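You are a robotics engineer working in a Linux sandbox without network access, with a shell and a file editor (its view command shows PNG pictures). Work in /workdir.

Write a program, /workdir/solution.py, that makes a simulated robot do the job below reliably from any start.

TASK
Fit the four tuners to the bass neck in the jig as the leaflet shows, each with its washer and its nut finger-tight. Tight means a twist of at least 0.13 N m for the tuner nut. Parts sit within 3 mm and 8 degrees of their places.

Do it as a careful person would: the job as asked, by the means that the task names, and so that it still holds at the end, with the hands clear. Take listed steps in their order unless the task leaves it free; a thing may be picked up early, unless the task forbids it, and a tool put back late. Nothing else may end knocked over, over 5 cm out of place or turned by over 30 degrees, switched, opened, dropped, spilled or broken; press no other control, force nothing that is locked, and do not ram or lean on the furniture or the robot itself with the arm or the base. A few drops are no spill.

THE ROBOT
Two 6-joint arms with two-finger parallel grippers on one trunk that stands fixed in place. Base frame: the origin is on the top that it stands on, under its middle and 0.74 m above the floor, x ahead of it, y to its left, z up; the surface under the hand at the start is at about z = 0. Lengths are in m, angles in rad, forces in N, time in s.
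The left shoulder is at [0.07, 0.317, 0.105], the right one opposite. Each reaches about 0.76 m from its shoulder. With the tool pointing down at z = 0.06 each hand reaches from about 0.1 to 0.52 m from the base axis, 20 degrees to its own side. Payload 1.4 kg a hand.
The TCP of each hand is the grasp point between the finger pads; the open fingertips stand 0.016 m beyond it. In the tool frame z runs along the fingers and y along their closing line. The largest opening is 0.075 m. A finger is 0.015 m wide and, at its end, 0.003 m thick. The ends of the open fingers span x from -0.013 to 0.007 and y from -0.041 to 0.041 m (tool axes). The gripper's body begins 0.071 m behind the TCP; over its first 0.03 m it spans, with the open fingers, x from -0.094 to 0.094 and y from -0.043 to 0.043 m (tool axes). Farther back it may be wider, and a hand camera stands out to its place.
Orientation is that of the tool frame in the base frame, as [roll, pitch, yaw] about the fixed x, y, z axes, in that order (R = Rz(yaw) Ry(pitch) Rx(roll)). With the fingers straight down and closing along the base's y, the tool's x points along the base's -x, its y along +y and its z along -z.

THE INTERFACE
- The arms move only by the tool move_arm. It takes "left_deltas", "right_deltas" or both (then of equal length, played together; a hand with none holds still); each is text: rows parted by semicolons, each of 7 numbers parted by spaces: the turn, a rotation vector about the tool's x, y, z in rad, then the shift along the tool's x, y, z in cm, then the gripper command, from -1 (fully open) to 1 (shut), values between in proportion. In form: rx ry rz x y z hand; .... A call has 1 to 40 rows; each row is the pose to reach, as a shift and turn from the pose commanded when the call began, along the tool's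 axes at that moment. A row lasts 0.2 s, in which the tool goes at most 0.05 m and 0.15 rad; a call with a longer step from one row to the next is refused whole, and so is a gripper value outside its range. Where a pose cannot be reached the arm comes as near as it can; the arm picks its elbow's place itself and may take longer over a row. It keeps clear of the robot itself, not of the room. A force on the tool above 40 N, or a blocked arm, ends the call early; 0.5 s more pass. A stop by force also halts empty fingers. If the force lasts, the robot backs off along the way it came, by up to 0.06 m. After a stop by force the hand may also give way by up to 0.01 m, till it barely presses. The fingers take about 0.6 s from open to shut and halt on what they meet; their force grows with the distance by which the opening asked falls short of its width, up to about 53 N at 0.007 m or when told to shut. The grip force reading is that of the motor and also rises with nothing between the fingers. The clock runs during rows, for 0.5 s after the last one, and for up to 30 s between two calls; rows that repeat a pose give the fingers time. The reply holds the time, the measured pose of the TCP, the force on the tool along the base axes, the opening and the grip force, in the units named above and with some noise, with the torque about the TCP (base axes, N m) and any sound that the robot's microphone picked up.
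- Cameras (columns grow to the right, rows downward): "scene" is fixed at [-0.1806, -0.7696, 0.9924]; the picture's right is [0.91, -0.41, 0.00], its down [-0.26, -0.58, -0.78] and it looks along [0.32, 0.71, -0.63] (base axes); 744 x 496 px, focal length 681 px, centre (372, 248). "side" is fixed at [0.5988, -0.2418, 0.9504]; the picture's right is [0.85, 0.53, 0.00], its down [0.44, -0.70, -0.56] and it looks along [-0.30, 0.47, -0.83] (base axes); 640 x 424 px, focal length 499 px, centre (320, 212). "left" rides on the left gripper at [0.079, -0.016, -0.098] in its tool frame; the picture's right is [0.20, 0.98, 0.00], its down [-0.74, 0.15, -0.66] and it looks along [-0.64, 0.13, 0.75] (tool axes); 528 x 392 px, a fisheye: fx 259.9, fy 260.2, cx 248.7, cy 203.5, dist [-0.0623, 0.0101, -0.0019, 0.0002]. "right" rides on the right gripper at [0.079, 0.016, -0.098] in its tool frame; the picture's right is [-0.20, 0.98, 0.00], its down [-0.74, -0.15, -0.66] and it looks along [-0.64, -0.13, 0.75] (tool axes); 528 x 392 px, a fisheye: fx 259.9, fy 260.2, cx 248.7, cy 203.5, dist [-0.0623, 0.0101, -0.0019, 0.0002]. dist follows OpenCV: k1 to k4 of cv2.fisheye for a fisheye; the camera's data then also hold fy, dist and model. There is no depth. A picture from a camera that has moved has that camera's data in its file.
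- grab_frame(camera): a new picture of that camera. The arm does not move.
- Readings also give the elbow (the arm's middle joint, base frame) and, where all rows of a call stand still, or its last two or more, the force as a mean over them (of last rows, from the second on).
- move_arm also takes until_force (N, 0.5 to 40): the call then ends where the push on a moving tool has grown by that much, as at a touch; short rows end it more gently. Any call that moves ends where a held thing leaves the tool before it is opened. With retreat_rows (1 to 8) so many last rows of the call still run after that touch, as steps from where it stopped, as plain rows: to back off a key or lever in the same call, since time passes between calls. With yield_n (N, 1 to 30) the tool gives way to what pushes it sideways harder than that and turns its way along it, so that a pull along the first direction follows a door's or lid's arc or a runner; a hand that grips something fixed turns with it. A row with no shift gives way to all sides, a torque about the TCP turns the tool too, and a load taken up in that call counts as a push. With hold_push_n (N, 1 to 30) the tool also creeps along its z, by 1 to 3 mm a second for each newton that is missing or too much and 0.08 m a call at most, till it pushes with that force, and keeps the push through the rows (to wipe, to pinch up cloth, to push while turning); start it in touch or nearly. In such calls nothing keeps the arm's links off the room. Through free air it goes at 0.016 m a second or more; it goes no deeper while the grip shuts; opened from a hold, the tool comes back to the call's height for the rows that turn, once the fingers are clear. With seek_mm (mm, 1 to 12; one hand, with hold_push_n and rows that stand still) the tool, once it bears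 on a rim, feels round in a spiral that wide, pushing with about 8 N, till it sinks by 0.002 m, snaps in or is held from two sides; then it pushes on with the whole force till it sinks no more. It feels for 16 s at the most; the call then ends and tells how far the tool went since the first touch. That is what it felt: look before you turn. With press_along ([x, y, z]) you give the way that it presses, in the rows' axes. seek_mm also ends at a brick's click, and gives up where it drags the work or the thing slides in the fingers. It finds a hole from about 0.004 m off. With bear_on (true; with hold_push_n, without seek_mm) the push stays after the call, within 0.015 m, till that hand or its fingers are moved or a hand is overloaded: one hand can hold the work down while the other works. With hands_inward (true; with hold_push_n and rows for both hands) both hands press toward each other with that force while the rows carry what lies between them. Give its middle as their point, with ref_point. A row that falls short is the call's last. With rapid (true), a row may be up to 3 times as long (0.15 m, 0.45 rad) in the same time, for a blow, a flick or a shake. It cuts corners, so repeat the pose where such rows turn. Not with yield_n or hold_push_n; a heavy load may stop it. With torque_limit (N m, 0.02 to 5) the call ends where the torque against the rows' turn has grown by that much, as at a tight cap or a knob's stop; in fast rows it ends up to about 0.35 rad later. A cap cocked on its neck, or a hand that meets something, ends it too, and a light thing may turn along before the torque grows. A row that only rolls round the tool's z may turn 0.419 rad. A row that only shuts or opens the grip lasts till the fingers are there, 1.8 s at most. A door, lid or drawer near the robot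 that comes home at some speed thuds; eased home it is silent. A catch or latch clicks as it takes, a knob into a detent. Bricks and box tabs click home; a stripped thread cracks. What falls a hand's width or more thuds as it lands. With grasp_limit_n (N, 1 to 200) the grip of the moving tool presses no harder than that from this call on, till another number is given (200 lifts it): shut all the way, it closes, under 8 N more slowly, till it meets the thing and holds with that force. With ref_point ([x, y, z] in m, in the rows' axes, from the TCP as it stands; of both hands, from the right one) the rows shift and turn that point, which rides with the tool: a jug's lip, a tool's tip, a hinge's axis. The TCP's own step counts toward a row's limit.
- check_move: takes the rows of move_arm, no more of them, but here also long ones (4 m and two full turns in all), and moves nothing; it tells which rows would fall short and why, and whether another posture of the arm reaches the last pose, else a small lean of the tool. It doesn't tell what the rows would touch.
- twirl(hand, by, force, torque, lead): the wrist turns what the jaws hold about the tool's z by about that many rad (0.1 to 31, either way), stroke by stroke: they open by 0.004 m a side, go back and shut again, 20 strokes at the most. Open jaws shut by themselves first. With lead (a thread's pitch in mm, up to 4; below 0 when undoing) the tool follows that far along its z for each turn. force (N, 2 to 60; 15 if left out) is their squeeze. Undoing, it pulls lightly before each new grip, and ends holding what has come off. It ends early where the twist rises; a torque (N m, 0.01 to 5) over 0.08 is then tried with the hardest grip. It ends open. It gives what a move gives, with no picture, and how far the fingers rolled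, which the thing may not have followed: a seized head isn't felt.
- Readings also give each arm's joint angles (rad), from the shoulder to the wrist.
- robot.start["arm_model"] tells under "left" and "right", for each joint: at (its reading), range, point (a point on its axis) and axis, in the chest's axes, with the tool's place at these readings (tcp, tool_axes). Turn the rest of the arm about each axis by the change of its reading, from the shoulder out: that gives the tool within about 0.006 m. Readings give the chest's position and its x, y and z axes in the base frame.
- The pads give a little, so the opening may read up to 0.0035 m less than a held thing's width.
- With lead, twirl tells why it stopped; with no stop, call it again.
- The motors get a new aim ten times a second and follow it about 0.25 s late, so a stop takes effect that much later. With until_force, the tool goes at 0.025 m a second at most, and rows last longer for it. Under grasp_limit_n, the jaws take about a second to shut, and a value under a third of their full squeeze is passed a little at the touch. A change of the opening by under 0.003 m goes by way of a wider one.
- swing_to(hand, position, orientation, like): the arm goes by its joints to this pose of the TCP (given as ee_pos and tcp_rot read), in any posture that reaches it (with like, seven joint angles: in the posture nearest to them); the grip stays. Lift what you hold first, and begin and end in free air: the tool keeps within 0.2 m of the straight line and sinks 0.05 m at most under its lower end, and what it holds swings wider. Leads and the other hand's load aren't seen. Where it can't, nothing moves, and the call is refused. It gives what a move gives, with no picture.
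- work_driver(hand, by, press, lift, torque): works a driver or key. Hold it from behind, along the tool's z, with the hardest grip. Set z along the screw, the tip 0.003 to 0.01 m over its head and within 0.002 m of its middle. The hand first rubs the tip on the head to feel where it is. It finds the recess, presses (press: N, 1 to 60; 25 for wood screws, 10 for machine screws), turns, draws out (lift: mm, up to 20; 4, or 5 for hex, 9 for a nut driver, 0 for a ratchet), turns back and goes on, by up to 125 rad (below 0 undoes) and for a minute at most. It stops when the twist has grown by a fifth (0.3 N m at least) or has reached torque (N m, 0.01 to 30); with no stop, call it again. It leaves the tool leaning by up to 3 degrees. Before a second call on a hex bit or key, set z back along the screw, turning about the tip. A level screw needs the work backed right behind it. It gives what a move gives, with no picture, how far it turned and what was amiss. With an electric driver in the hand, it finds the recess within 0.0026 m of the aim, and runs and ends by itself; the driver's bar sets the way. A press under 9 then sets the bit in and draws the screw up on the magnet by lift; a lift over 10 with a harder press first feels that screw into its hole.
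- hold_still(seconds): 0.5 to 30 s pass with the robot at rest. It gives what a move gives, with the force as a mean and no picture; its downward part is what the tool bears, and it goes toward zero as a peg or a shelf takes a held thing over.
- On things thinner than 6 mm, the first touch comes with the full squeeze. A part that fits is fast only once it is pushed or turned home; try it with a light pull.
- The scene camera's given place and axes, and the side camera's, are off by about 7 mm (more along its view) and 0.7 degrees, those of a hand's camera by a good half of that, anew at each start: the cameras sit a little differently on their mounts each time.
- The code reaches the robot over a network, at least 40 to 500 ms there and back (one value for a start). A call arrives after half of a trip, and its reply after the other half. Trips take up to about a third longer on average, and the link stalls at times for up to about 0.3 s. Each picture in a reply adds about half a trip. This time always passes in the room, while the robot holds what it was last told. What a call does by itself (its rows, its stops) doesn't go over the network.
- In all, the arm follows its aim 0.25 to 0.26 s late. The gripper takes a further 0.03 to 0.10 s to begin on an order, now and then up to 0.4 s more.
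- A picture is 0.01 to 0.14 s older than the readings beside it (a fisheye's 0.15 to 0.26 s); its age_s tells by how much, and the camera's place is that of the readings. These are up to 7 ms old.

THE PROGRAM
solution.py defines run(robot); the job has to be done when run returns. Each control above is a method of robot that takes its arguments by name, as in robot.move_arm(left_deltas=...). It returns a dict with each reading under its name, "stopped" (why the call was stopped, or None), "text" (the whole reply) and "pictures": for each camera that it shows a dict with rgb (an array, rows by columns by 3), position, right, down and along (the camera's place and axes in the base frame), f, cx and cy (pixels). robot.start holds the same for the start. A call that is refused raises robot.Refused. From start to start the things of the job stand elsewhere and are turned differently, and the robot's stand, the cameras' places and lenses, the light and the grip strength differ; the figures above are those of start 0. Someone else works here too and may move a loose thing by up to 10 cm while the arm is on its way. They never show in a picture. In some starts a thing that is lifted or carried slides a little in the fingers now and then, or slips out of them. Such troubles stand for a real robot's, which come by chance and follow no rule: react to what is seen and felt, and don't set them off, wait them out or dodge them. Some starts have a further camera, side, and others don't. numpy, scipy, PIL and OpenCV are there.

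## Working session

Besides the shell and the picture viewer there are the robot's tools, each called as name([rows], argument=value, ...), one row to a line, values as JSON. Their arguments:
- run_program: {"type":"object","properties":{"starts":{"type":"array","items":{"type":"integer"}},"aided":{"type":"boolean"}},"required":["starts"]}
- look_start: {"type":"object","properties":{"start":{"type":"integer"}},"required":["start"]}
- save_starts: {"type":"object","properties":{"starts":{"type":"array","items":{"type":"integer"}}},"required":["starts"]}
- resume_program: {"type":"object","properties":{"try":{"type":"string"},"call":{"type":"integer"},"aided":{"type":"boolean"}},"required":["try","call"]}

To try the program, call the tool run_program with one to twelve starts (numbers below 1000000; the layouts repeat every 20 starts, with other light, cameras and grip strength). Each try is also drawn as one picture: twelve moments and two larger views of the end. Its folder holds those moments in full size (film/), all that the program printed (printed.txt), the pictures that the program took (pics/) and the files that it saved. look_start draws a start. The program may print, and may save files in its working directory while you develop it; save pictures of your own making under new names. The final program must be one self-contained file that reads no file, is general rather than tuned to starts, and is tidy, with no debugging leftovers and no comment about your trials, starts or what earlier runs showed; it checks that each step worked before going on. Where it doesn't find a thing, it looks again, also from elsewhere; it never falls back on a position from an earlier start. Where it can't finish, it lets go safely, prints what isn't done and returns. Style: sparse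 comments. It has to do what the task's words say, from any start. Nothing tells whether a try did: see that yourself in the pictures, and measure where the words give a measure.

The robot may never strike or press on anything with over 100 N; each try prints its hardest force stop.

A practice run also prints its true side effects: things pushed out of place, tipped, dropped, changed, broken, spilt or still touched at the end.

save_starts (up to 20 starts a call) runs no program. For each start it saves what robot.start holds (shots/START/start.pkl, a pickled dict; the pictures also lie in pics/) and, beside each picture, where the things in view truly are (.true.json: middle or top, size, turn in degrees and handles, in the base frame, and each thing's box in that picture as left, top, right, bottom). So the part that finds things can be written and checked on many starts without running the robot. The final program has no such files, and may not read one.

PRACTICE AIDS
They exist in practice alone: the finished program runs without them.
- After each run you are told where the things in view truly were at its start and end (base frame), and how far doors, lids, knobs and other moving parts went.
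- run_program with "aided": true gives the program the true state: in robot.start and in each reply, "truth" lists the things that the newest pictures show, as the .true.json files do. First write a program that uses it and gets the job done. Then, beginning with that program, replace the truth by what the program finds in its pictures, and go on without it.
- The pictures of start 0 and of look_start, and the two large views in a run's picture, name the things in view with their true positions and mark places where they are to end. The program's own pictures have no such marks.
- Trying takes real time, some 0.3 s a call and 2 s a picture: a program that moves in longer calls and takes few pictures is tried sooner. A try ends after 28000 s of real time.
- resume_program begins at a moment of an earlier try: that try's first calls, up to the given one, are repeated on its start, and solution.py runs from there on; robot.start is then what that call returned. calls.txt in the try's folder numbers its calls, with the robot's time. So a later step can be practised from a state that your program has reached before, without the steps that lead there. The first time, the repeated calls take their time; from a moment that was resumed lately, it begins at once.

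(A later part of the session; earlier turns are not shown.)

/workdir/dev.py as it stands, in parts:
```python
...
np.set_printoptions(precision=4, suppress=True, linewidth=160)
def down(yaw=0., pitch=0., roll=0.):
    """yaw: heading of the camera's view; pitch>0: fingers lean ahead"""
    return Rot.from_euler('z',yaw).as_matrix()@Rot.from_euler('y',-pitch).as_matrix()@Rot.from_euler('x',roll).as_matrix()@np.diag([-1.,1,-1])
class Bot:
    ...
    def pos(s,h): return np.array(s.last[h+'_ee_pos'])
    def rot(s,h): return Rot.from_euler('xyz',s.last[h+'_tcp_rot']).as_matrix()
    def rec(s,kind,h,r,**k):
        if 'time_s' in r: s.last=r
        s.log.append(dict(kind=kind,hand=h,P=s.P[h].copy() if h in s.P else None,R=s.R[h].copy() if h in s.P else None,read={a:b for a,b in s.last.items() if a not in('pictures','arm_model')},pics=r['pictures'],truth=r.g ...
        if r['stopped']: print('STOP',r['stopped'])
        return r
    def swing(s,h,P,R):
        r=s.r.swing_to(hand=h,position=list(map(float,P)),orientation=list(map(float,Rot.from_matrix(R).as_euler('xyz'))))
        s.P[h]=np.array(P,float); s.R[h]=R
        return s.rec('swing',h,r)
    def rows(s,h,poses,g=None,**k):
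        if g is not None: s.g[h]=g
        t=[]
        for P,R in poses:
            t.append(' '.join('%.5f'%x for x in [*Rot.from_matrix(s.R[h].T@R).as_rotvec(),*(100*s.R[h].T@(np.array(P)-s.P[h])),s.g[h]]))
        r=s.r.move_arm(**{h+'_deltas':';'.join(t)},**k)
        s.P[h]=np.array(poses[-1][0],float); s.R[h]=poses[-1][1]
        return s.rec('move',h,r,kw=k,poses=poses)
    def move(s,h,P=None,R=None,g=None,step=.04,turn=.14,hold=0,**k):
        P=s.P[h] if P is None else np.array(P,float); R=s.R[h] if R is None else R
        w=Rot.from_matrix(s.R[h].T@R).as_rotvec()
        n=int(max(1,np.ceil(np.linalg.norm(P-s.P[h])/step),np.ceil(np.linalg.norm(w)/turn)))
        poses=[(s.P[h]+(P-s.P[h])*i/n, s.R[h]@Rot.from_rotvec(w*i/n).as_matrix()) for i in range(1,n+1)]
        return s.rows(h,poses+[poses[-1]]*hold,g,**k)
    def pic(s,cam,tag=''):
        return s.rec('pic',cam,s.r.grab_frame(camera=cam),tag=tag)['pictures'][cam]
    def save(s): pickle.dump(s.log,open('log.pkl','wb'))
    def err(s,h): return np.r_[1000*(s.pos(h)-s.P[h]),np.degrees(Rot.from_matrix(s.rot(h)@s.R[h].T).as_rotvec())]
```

View /workdir/v/a.png

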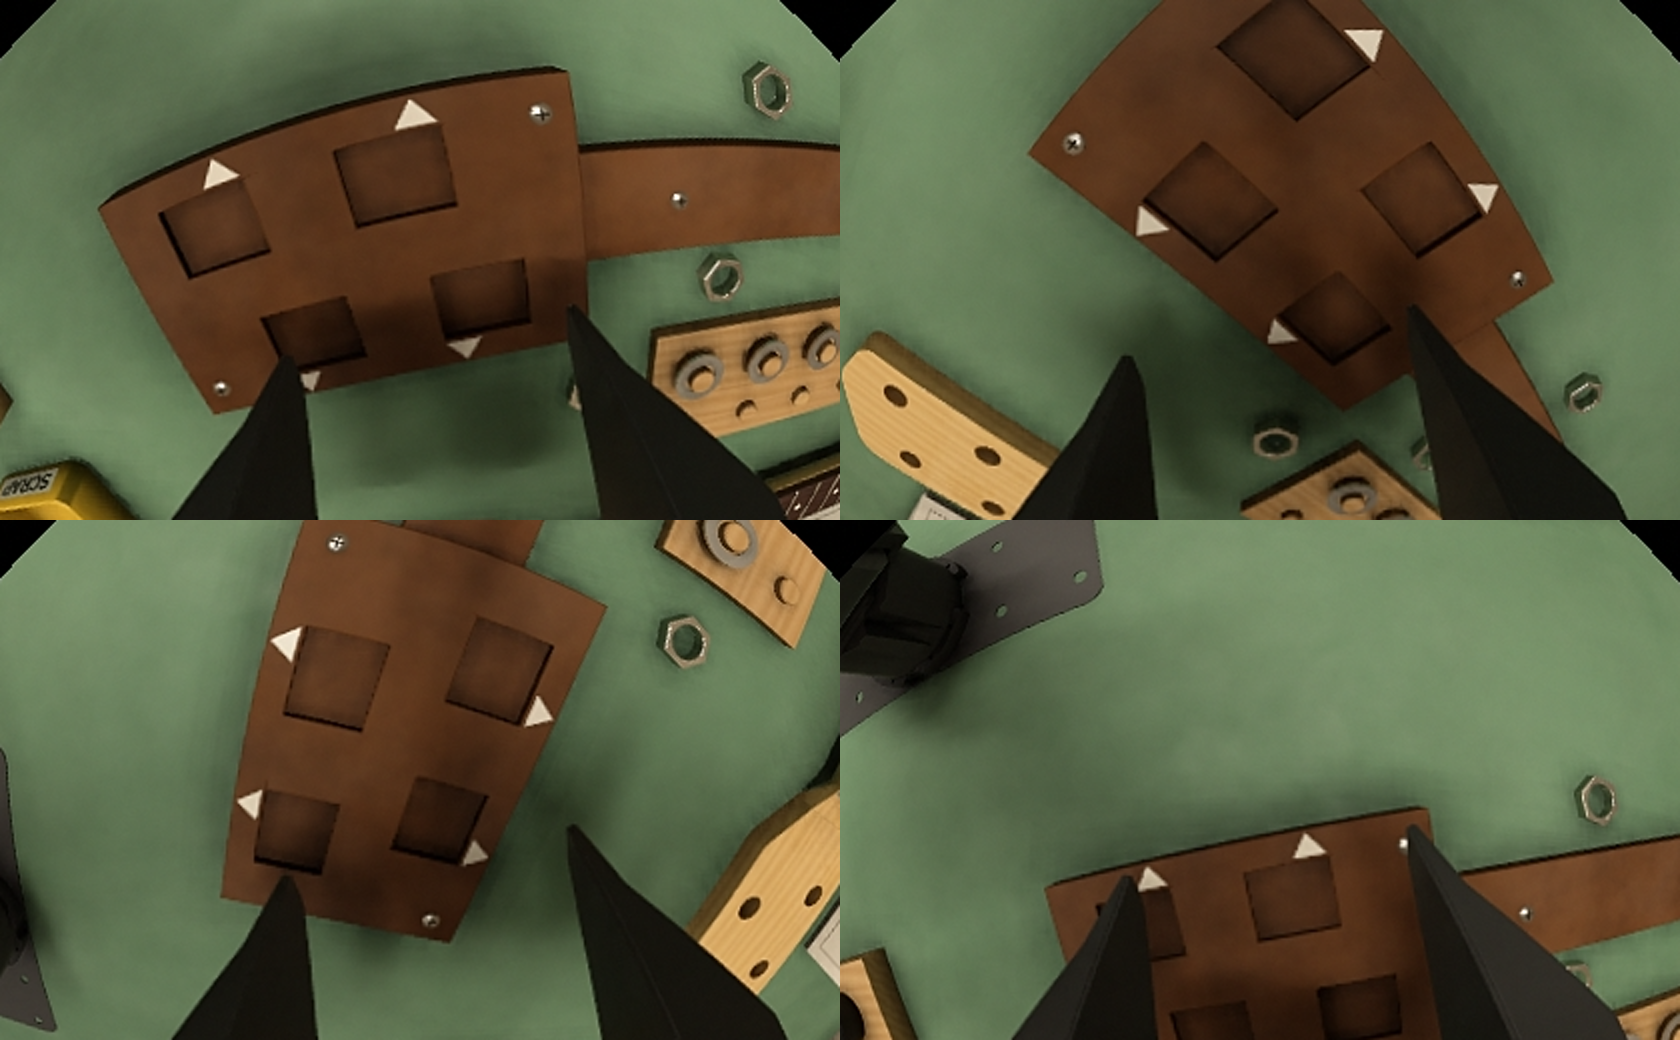

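View /workdir/v/b.png

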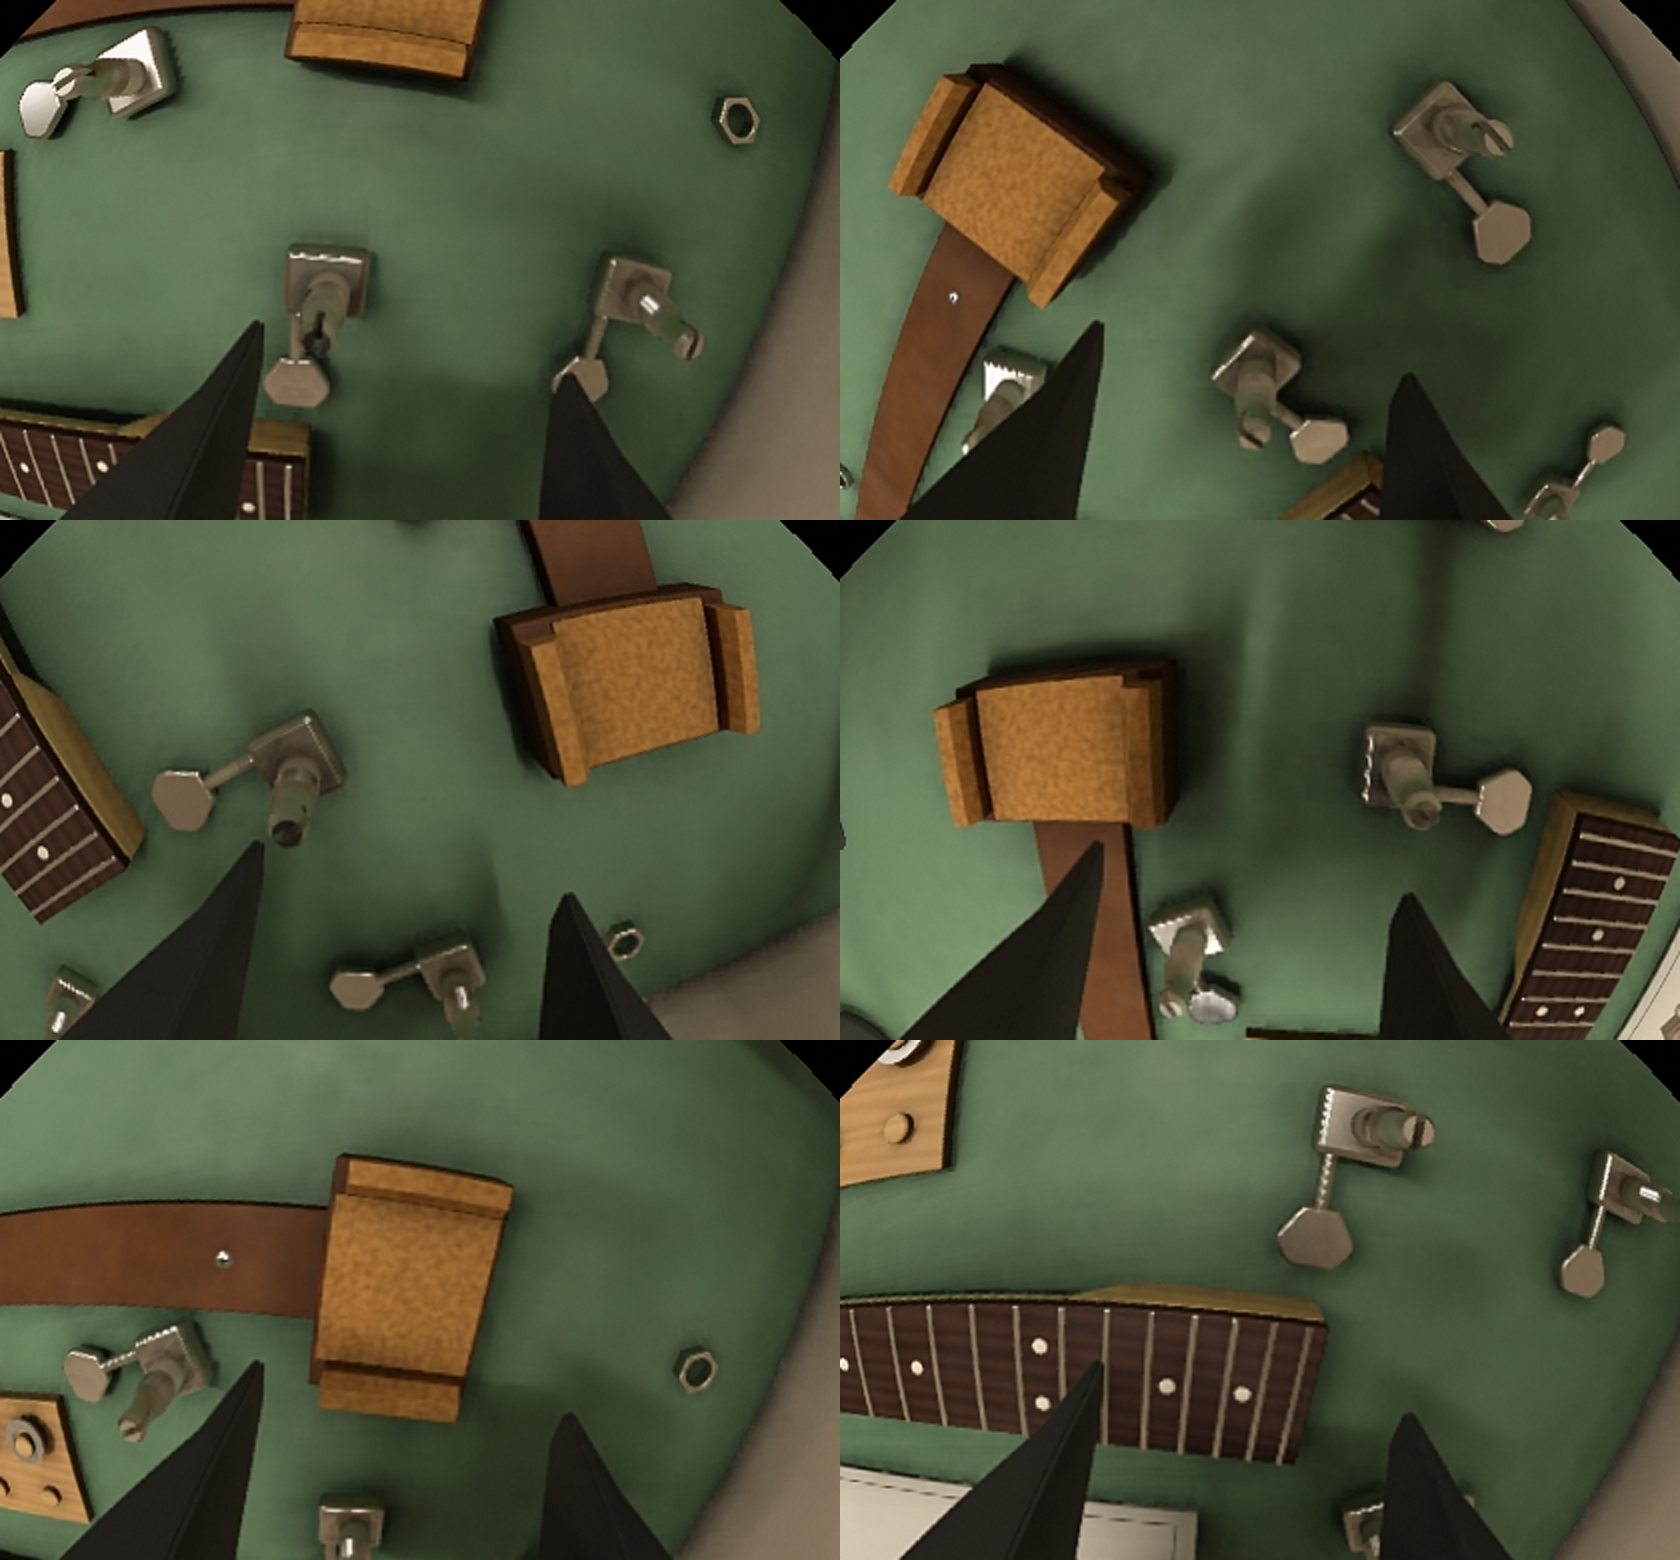

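```bash
cd /workdir; cat > kin.py <<'EOF'
import numpy as np
from scipy.spatial.transform import Rotation as Rot
np.set_printoptions(precision=4, suppress=True, linewidth=160)
def rx(a): c,s=np.cos(a),np.sin(a); return np.array([[1,0,0],[0,c,-s],[0,s,c]])
def ry(a): c,s=np.cos(a),np.sin(a); return np.array([[c,0,s],[0,1,0],[-s,0,c]])
def rz(a): c,s=np.cos(a),np.sin(a); return np.array([[c,-s,0],[s,c,0],[0,0,1]])
FLIP=np.diag([-1.,1,-1]); UP=.264; FORE=np.array([.245,0,.06]); WR=.074; TCP=np.array([.044,0,.1663])
SG={'right':1,'left':-1}
LO=np.array([-2.583,-1.536,.035,-1.536,.035,-2.059]); HI=np.array([3.019,2.059,3.054,1.536,3.107,2.059])
def fk(h,q,full=False):
    s=SG[h]; R=rz(s*q[0]); p0=np.array([.06,-.3*s,.105]); p1=p0+R@[.02,0,0]; y=R[:,1]
    R=R@ry(q[1]); p2=p1+R@[0,0,UP]
    R=R@ry(q[2]-np.pi/2); p3=p2+R@FORE
    R=R@ry(q[3]-np.pi/2); p4=p3+R@[0,0,-WR]; a4=-s*R[:,0]
    R=R@rx(-s*(q[4]-np.pi/2)); a5=-s*R[:,2]
    R=R@rz(-s*q[5])@FLIP; P=p4+R@TCP
    if full: return P,R,np.array([p0,p1,p2,p3,p4,p4]),np.array([[0,0,s],y,y,y,a4,a5])
    return P,R
def ik(h,P,R):
    s=SG[h]; W=P-R@TCP-[.06,-.3*s,.105]; yaw=np.arctan2(W[1],W[0])
    M=rz(-yaw)@R@FLIP
    pitch=np.arctan2(M[0,2],M[2,2]); side=-np.arcsin(M[1,2]); roll=np.arctan2(M[1,0],M[1,1])
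    r=np.hypot(W[0],W[1])-.02+WR*np.sin(pitch); z=W[2]+WR*np.cos(pitch); L=np.linalg.norm(FORE); d=np.hypot(r,z)
    c=(d*d-UP*UP-L*L)/(2*UP*L)
    if abs(c)>=1: return None
    bend=np.arccos(c); q2=np.arctan2(r,z)-np.arctan2(L*np.sin(bend),UP+L*c); q3=bend+np.arctan2(FORE[2],FORE[0])
    return np.array([s*yaw,q2,q3,pitch+np.pi-q2-q3,np.pi/2-s*side,-s*roll])
def ok(h,P,R,m=.03):
    q=ik(h,np.array(P,float),R)
    return q is not None and (q>LO+m).all() and (q<HI-m).all() and q[2]>.45
def jac(h,q):
    P,R,p,a=fk(h,q,True); return np.vstack([np.cross(a,P-p).T,a.T])
def readpose(r,h): return np.array(r[h+'_ee_pos']),Rot.from_euler('xyz',r[h+'_tcp_rot']).as_matrix()
EOF
python3 -c "
from kin import *; import pickle
for run in ('004_start16','004_start7'):
  L=pickle.load(open(f'runs/{run}/log.pkl','rb')); pq={}
  for i,e in enumerate(L):
    h=e['hand']
    if e['kind']=='pic' or (h=='right' and i>24): continue
    q=ik(h,*readpose(e['read'],h)); qc=ik(h,e['P'],e['R']); j=np.delete(e['read'][h+'_joint angles'],2)
    if i>128: break
    d=qc-pq.get(h,qc); pq[h]=qc
    if np.abs(d).max()>0: print(i,h[0],'ik-read',np.round(1000*(q-j)).astype(int),'q-qc',np.round(1000*(q-qc),1),'dq',np.round(1000*d).astype(int))
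" | cut -c1-150 | head -64
```

```text
11 r ik-read [ 1 -1 -1  1  0  1] q-qc [ -7.2  12.  -11.4  10.8  -2.  -10.8] dq [ 46 -11  91 -80   0  46]
12 r ik-read [2 0 0 0 2 2] q-qc [ -3.   -8.2 -10.2   7.3  -1.5  -2.4] dq [   0   29  130 -159    0    0]
14 r ik-read [-1  0 -1  0 -1  0] q-qc [-4.1  4.3  4.8 -2.2 -2.9  8.5] dq [  85   20 -184  164    0 -963]
15 r ik-read [ 0 -1  0  0 -2  0] q-qc [ -0.5 -13.1  -2.   -0.9  -3.7  10.2] dq [   0   28  130 -157    0    0]
17 r ik-read [-1  0 -1  0 -2  1] q-qc [ 0.4  5.2 14.7 -7.5 -3.6 12.6] dq [ 264 -111  -39  150    0 -609]
18 r ik-read [-1  0 -1  0 -2 -1] q-qc [ -0.8  -9.  -10.3   7.4  -3.7   7.5] dq [   0   20  100 -120    0    0]
20 r ik-read [-1  0  1  1 -1 -1] q-qc [  3.8   9.9 -10.4  -3.5   1.1  -8.8] dq [-551 -164   39  125    0 2416]
21 r ik-read [ 0 -1  0 -1  0 -1] q-qc [ 4.2 -6.  -8.7  6.9  0.2 -8.4] dq [   0   20  103 -123    0    0]
23 r ik-read [-1  0 -2  1  0 -1] q-qc [ -3.7  -9.5  15.3 -12.4  11.7   5.8] dq [ 161  414 -375  438 -225 -941]
24 r ik-read [-2  0  1 -2 -1  0] q-qc [-2.6 -6.8 -5.4  1.1  9.2  6.8] dq [  0  23  52 -75   0   0]
100 l ik-read [ 2 -1 -1  0  1  1] q-qc [-2.8 15.9 -5.3  1.4 -0.3 -8.4] dq [ 30 -36 128 -92   0  30]
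101 l ik-read [ 1 -1 -1  2  2  1] q-qc [-3.1 11.1 -6.3  5.2 -0.2 -8.7] dq [  0   5  53 -58   0   0]
103 l ik-read [ 0  1 -2  1 -1  0] q-qc [-5.5 13.7 -9.4  2.5 -0.9  8.1] dq [ 130 -143  121   22    0 -917]
104 l ik-read [ 1  0  0  0 -1  0] q-qc [ -4.9   6.1 -11.8   9.7  -1.    8.7] dq [  0   7  51 -59   0   0]
106 l ik-read [0 0 0 1 0 0] q-qc [  1.9  16.2 -12.1   1.4  -0.1  -8.7] dq [-241  -34  -19   54    0 1854]
107 l ik-read [ 0  0  0  0 -1 -2] q-qc [ 1.5  9.3 -8.8  7.8 -0.8 -7.1] dq [  0   7  51 -59   0   0]
109 l ik-read [1 0 0 2 0 1] q-qc [ -7.3  13.8 -13.7   5.3  -1.5   4.4] dq [  465   -91    42    49     0 -2327]
110 l ik-read [ 1  0 -1  2 -1  1] q-qc [ -3.7   5.1 -14.8  17.9  -2.3   7.1] dq [  0   8  51 -59   0   0]
112 l ik-read [ 0 -2  0 -1  0  0] q-qc [  4.2  16.8 -11.   -6.1  -1.6  -4.4] dq [-245 -125   68   58    0 1500]
113 l ik-read [ 0 -1  1 -1  0  0] q-qc [  4.4   4.8 -11.    6.   -1.6  -4.2] dq [  0   8  52 -60   0   0]
115 l ik-read [ 0 -1  2  0  1  0] q-qc [-4.7 13.8  8.4 -6.5 -2.5  8.9] dq [ 277   -3  -58   60    0 -771]
118 l ik-read [ 0  0 -3  3 -1 -1] q-qc [  5.6 -20.3  32.6 -69.3  -0.4  -3.2] dq [-289  746 -996  251    0  759]
119 l ik-read [0 0 2 0 0 1] q-qc [  5.   -0.9 -17.5   9.2   0.   -3.6] dq [  0 -10  97 -87   0   0]
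121 l ik-read [ 0  0  0  1 -1 -1] q-qc [ -2.8  18.5  -9.9 -14.   -0.8   7.4] dq [  153   -56    12    43     0 -1068]
122 l ik-read [ 1  1 -1  0 -1  0] q-qc [ -2.   21.5 -10.    3.9  -1.1   8.2] dq [  0  -5  88 -83   0   0]
124 l ik-read [ 1 -1  0 -1  1 -1] q-qc [ -7.    9.5   5.8 -10.   -3.2 -12.5] dq [304 -59  14  44   0 828]
125 l ik-read [ 1  0  0 -1  0 -2] q-qc [ -3.6  10.1  -1.8   4.1  -4.7 -11.1] dq [  0  -1  82 -80   0   0]
127 l ik-read [-1  1 -1  1 -1 -1] q-qc [ -3.6  21.4 -12.5  13.2  -5.4   5.1] dq [ 253 -196  211  -15    0  -96]
128 l ik-read [ 1  0  1  0 -1  0] q-qc [ -2.3  14.  -11.7   7.7  -6.2   4.3] dq [  0   6  71 -77   0   0]
11 r ik-read [ 0  0  0  1  0 -1] q-qc [-2.8 11.  -4.2  6.3 -5.3 -8.4] dq [ 46 -11  91 -80   0  46]
12 r ik-read [ 0 -1  0  0  0  1] q-qc [ -0.8 -11.9  -6.6  10.   -5.2  -5.4] dq [   0   29  130 -159    0    0]
14 r ik-read [ 0  0  0 -1 -1  0] q-qc [ -2.7   4.5   8.1 -10.   -0.6   9.9] dq [  85   20 -184  164    0 -963]
15 r ik-read [ 1 -1  0 -1  2  1] q-qc [-1.5 -7.5 -9.8  4.  -0.2 11.1] dq [   0   28  130 -157    0    0]
17 r ik-read [-1  1 -2  2 -1  0] q-qc [-9.7  7.5  7.  -2.5 -4.3  2.6] dq [ 264 -111  -39  150    0 -609]
18 r ik-read [ 0 -1  1 -1 -1  0] q-qc [ -6.9 -13.  -10.5   8.9  -4.5   3.4] dq [   0   20  100 -120    0    0]
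20 r ik-read [ 1  1 -1  0  1 -1] q-qc [ 5.5  5.5 -5.3 -4.8  4.1 -3.1] dq [-551 -164   39  125    0 2416]
21 r ik-read [-1  1  0  1  0  1] q-qc [  7.4 -11.1  -3.4   4.1   2.8   2.8] dq [   0   20  103 -123    0    0]
23 r ik-read [-1  0 -1  1  0  0] q-qc [ -1.4 -10.   14.4 -13.1   7.   11.7] dq [ 161  414 -375  438 -225 -941]
24 r ik-read [ 0  1 -2  2  0  0] q-qc [ -1.1  -7.6 -10.5   8.5   7.3  10.4] dq [  0  23  52 -75   0   0]
100 l ik-read [ 1 -1  2  0  0  1] q-qc [ -6.7   7.3  -4.    8.4  -4.4 -13.3] dq [ 30 -36 128 -92   0  30]
101 l ik-read [-1 -2  1  1  0  0] q-qc [-8.3  3.1 -7.7 11.2 -5.1 -9.9] dq [  0   5  53 -58   0   0]
103 l ik-read [-2  2 -1  2 -1 -1] q-qc [ -8.7  14.7 -14.7  -2.4  -3.2   8.9] dq [ 130 -143  121   22    0 -917]
104 l ik-read [ 0 -1  0  1 -1 -1] q-qc [ -7.    1.9 -11.9   9.8  -2.6   5.6] dq [  0   7  51 -59   0   0]
106 l ik-read [ 0  0 -2  2  0  1] q-qc [  2.6  11.1  -8.7  -4.2  -0.  -13. ] dq [-241  -34  -19   54    0 1854]
107 l ik-read [ 0  0  0  1 -1 -1] q-qc [ 2.8  4.3 -8.3  6.4 -0.9 -5.8] dq [  0   7  51 -59   0   0]
109 l ik-read [0 0 1 1 0 0] q-qc [-4.2  9.2 -5.5 -3.7 -2.1  6.5] dq [  465   -91    42    49     0 -2327]
110 l ik-read [0 1 1 0 0 0] q-qc [ -4.8   2.  -11.7   9.2  -4.    5.9] dq [  0   8  51 -59   0   0]
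112 l ik-read [ 1 -1  0 -1  1  0] q-qc [  8.4  12.5 -11.   -5.3   1.1  -7.2] dq [-245 -125   68   58    0 1500]
113 l ik-read [-1  0 -1  0 -2 -2] q-qc [  6.4   5.5 -12.4  11.8  -1.3  -4.2] dq [  0   8  52 -60   0   0]
115 l ik-read [ 1  0 -1  2 -1  1] q-qc [-5.7  8.2  4.6 -2.8 -2.6  8. ] dq [ 277   -3  -58   60    0 -771]
118 l ik-read [ 1  2  0  1 -1 -1] q-qc [ 1.8 -9.3  5.5 -1.4 -0.7 -8.8] dq [-289  746 -996  251    0  759]
119 l ik-read [ 2  1 -1  0  1  1] q-qc [  2.4  -0.6 -15.1  11.9   1.1  -8.2] dq [  0 -10  97 -87   0   0]
121 l ik-read [ 1  0 -1  0  2  1] q-qc [-5.  19.  -8.8  0.8 -0.1  9.1] dq [  153   -56    12    43     0 -1068]
122 l ik-read [ 0 -1 -1  0  0  1] q-qc [ -5.4  16.5 -10.4   9.2   0.3   6.8] dq [  0  -5  88 -83   0   0]
124 l ik-read [ 0  2 -2  1  1  0] q-qc [ -5.5  10.2  16.9 -13.8  -2.7  -9.9] dq [304 -59  14  44   0 828]
125 l ik-read [-1  0 -1  1  1 -1] q-qc [ -3.4  10.    3.9  -1.7  -2.8 -10.8] dq [  0  -1  82 -80   0   0]
127 l ik-read [1 0 0 0 1 1] q-qc [-4.  13.1 -4.7 -5.2 -1.1  8.6] dq [ 253 -196  211  -15    0  -96]
128 l ik-read [-1 -1  1 -1 -1  0] q-qc [-1.7  5.9 -8.6 10.2 -2.5  8.9] dq [  0   6  71 -77   0   0]
```

```bash
cd /workdir; python3 - <<'EOF'
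s=open('dev.py').read()
s=s.replace("def down(","from kin import *\ndef down(")
s=s.replace("""        t=[]
        for P,R in poses:
""","""        t=[]
        for P,R in poses:
            assert ok(h,P,R,.005),(h,P,ik(h,np.array(P),R))
""")
s=s.replace("""        return s.rec('move',h,r,kw=k,poses=poses)""","""        s.rec('move',h,r,kw=k,poses=poses)
        if r['stopped'] or 'out of reach' in r['text']: s.P[h]=s.pos(h); s.R[h]=s.rot(h); print('RESET',r['stopped'])
        return r
    def q(s,h): return ik(h,s.pos(h),s.rot(h))
    def qc(s,h): return ik(h,s.P[h],s.R[h])
    def go(s,h,P,R,zs=.1,hold=2):
        P=np.array(P,float); a=s.P[h].copy(); a[2]=max(a[2],min(zs,a[2]+.06)); c=P.copy(); c[2]=max(c[2],zs)
        way=[s.qc(h),ik(h,a,s.R[h]),ik(h,c,R),ik(h,P,R)]; way=[w for w in way if w is not None]; poses=[]
        for u,v in zip(way,way[1:]):
            (p0,r0),(p1,r1)=fk(h,u),fk(h,v)
            n=int(np.ceil(max(np.linalg.norm(p1-p0)/.035,np.abs(v-u).sum()/.3,np.abs(v-u)[[0,4,5]].sum()/.14+abs((v-u)[1:4].sum())/.14)))
            poses+=[fk(h,u+(v-u)*i/n) for i in range(1,n+1)]
        poses+=[poses[-1]]*hold
        for i in range(0,len(poses),40): r=s.rows(h,poses[i:i+40])
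        return r""")
open('dev.py','w').write(s)
EOF
cat > solution.py <<'EOF'
import sys; sys.path.insert(0,'/workdir')
from dev import *
D=np.radians
VR=[([.27,-.16,.06],0,0),([.26,-.17,.045],20,0),([.29,-.17,.06],60,0),([.26,-.13,.05],90,0),([.26,-.11,.07],125,0),([.26,-.17,.12],100,0),([.27,-.15,.15],30,0),([.27,-.17,.11],-20,0),([.27,-.19,.07],-60,0),([.26,-.2,.045],-50,0),([.24,-.16,.08],0,-20),([.3,-.16,.1],10,20),
    ([.27,-.07,.07],30,0),([.34,-.03,.06],0,0),([.35,-.03,.05],60,0),([.35,.0,.10],100,0),([.27,.0,.08],110,0),([.27,-.02,.14],50,0),([.36,-.05,.14],0,0),([.46,-.08,.07],90,0),([.47,-.17,.07],80,0),([.47,-.22,.05],10,0),([.47,-.22,.06],-60,0),([.44,-.2,.12],0,0),([.38,-.14,.15],30,0),([.28,-.17,.12],0,0)]
VL=[([.37,.27,.085],0,0),([.35,.25,.14],-50,0),([.35,.27,.085],60,0),([.27,.27,.08],0,0),([.27,.22,.13],-90,0),([.27,.24,.07],-100,0),([.46,.22,.08],0,0),([.45,.2,.12],-70,0),([.46,.15,.07],-100,0),([.45,.08,.08],-90,0),([.36,.08,.08],-40,0),([.35,.03,.085],-100,0),([.33,.03,.085],0,0),
    ([.27,.05,.08],-60,0),([.27,.1,.15],-40,0),([.26,-.03,.12],-100,0),([.25,-.09,.07],-90,0),([.25,-.09,.07],0,0),([.26,-.12,.08],-90,20),([.22,.15,.09],0,0),([.38,.28,.12],0,0)]
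DB=np.array([.005,.010,.010,.009,.003,.008])
def views(b,h,V):
    for g in (-.4,.3,.97,-1):
        b.move(h,g=g,hold=3); b.pic(h,'fingers')
    for P,y,p in V:
        R=down(D(y),D(p))
        if not ok(h,P,R) or not ok(h,[P[0],P[1],max(P[2],.1)],R): print('skip',h,P,y); continue
        b.go(h,P,R); b.pic(h,'view')
def run(robot):
    b=Bot(robot); t0=time.time(); rng=np.random.default_rng(0)
    try:
        h='right'; b.swing(h,[.28,-.17,.12],down()); views(b,h,VR)
        b.go(h,[.27,-.17,.08],down())
        for k in range(8):
            P=np.array([.27,-.17,.08])+rng.uniform(-.004,.004,3); qd=ik(h,P,down()); dirn=np.sign(b.qc(h)-b.q(h))
            for it in range(4):
                e=qd-b.q(h); mv=np.abs(e)>.001
                step=np.where(mv,e+np.where(np.sign(e)!=dirn,np.sign(e)*DB*1.4,0),0); dirn=np.where(mv,np.sign(e),dirn)
                b.rows(h,[fk(h,b.qc(h)+step)]*2); b.log[-1]['qd']=qd
                print(k,it,np.round(1000*(b.pos(h)-P),1),np.round(1000*(b.q(h)-qd),1),np.round(1000*(b.qc(h)-b.q(h)),1))
            robot_r=b.rec('hold',h,robot.hold_still(seconds=1)); print('   hold',np.round(1000*(b.pos(h)-P),1))
        for P in ([.35,-.22,.03],[.17,-.17,.03]):
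            b.go(h,P,down(D(30))); 
            for k in range(12):
                b.move(h,b.P[h]-[0,0,.003],hold=1); print('touch',b.P[h][2].round(4),b.pos(h),b.last[h+'_force'])
                if k in (3,11): b.pic(h,'touch')
        b.go(h,[.35,-.3,.12],down())
        h='left'; b.swing(h,[.38,.28,.12],down()); views(b,h,VL)
    finally:
        b.save(); print('wall',time.time()-t0)
EOF
python3 -c "
from solution import *
for h,V in (('right',VR),('left',VL)):
    for P,y,p in V:
        R=down(D(y),D(p))
        if not ok(h,P,R) or not ok(h,[P[0],P[1],max(P[2],.1)],R): print(h,P,y,p,ik(h,np.array(P),R))
"
```

```text
right [0.36, -0.05, 0.14] 0 0 [0.6285 0.6608 0.8818 1.599  1.5708 0.6285]
right [0.46, -0.08, 0.07] 90 0 [ 0.5834  0.9292  0.6931  1.5193  1.5708 -0.9874]
right [0.47, -0.17, 0.07] 80 0 [ 0.3934  0.7515  1.0102  1.3798  1.5708 -1.0029]
right [0.47, -0.22, 0.05] 10 0 [0.191  0.8006 1.0045 1.3365 1.5708 0.0164]
right [0.44, -0.2, 0.12] 0 0 [0.2316 0.6942 0.9076 1.5399 1.5708 0.2316]
right [0.38, -0.14, 0.15] 30 0 [ 0.4702  0.5436  1.0299  1.5682  1.5708 -0.0534]
left [0.46, 0.22, 0.08] 0 0 [0.1783 0.7496 0.9738 1.4182 1.5708 0.1783]
left [0.45, 0.2, 0.12] -70 0 [ 0.3357  0.6559  0.9713  1.5143  1.5708 -0.886 ]
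left [0.45, 0.08, 0.08] -90 0 [ 0.5951  0.8775  0.7478  1.5164  1.5708 -0.9757]
left [0.25, -0.09, 0.07] -90 0 [ 1.1581  0.8858  0.7728  1.483   1.5708 -0.4127]
left [0.25, -0.09, 0.07] 0 0 [1.0304 0.766  0.9853 1.3903 1.5708 1.0304]
```

```bash
cd /workdir; cat >> kin.py <<'EOF'
def lean(h,P,R,m=.04):
    d=np.array(P[:2])-[.06,-.3*SG[h]]; ax=np.array([d[1],-d[0],0])/np.linalg.norm(d)
    for a in np.arange(0,.9,.03):
        Q=Rot.from_rotvec(ax*a).as_matrix()@R
        if ok(h,P,Q,m): return Q
EOF
python3 - <<'EOF'
s=open('/workdir/dev.py').read()
s=s.replace("way=[s.qc(h),ik(h,a,s.R[h]),ik(h,c,R),ik(h,P,R)]","way=[s.qc(h),ik(h,a,lean(h,a,s.R[h])),ik(h,c,lean(h,c,R)),ik(h,P,R)]")
open('/workdir/dev.py','w').write(s)
s=open('/workdir/solution.py').read()
s=s.replace("""        if not ok(h,P,R) or not ok(h,[P[0],P[1],max(P[2],.1)],R): print('skip',h,P,y); continue
""","""        R=lean(h,P,R)
""")
open('/workdir/solution.py','w').write(s)
EOF
cat > fake.py <<'EOF'
import pickle, numpy as np
from kin import *
class Fake:
    def __init__(s,i=16):
        s.start=pickle.load(open(f'/workdir/shots/{i}/start.pkl','rb')); s.T={h:readpose(s.start,h) for h in SG}
    def rep(s,pics={}):
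        r=dict(s.start); r['pictures']=pics
        for h,(P,R) in s.T.items(): r[h+'_ee_pos']=list(P); r[h+'_tcp_rot']=list(Rot.from_matrix(R).as_euler('xyz'))
        return r
    def move_arm(s,**k):
        for h in SG:
            if h+'_deltas' in k:
                rows=np.array([list(map(float,x.split())) for x in k[h+'_deltas'].split(';')]); assert len(rows)<=40
                p=np.zeros(3); r=Rot.identity()
                for x in rows:
                    assert np.linalg.norm(x[3:6]-p)<=5.0001 and (r.inv()*Rot.from_rotvec(x[:3])).magnitude()<=.1501,(x,p)
                    p=x[3:6]; r=Rot.from_rotvec(x[:3])
                P,R=s.T[h]; s.T[h]=(P+R@p/100,R@r.as_matrix())
        return s.rep()
    def swing_to(s,hand,position,orientation): s.T[hand]=(np.array(position),Rot.from_euler('xyz',orientation).as_matrix()); return s.rep()
    def hold_still(s,**k): return s.rep()
    def grab_frame(s,camera): return s.rep({camera:s.start['pictures'][camera]})
EOF
mkdir -p tmp; cd tmp; python3 -c "
import sys; sys.path.insert(0,'..')
import solution, fake
solution.run(fake.Fake())" | tail -3
```

```text
touch -0.003 [ 0.17  -0.17  -0.003] [0.7, 0.0, 0.5]
touch -0.006 [ 0.17  -0.17  -0.006] [0.7, 0.0, 0.5]
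wall 0.25394320487976074
```

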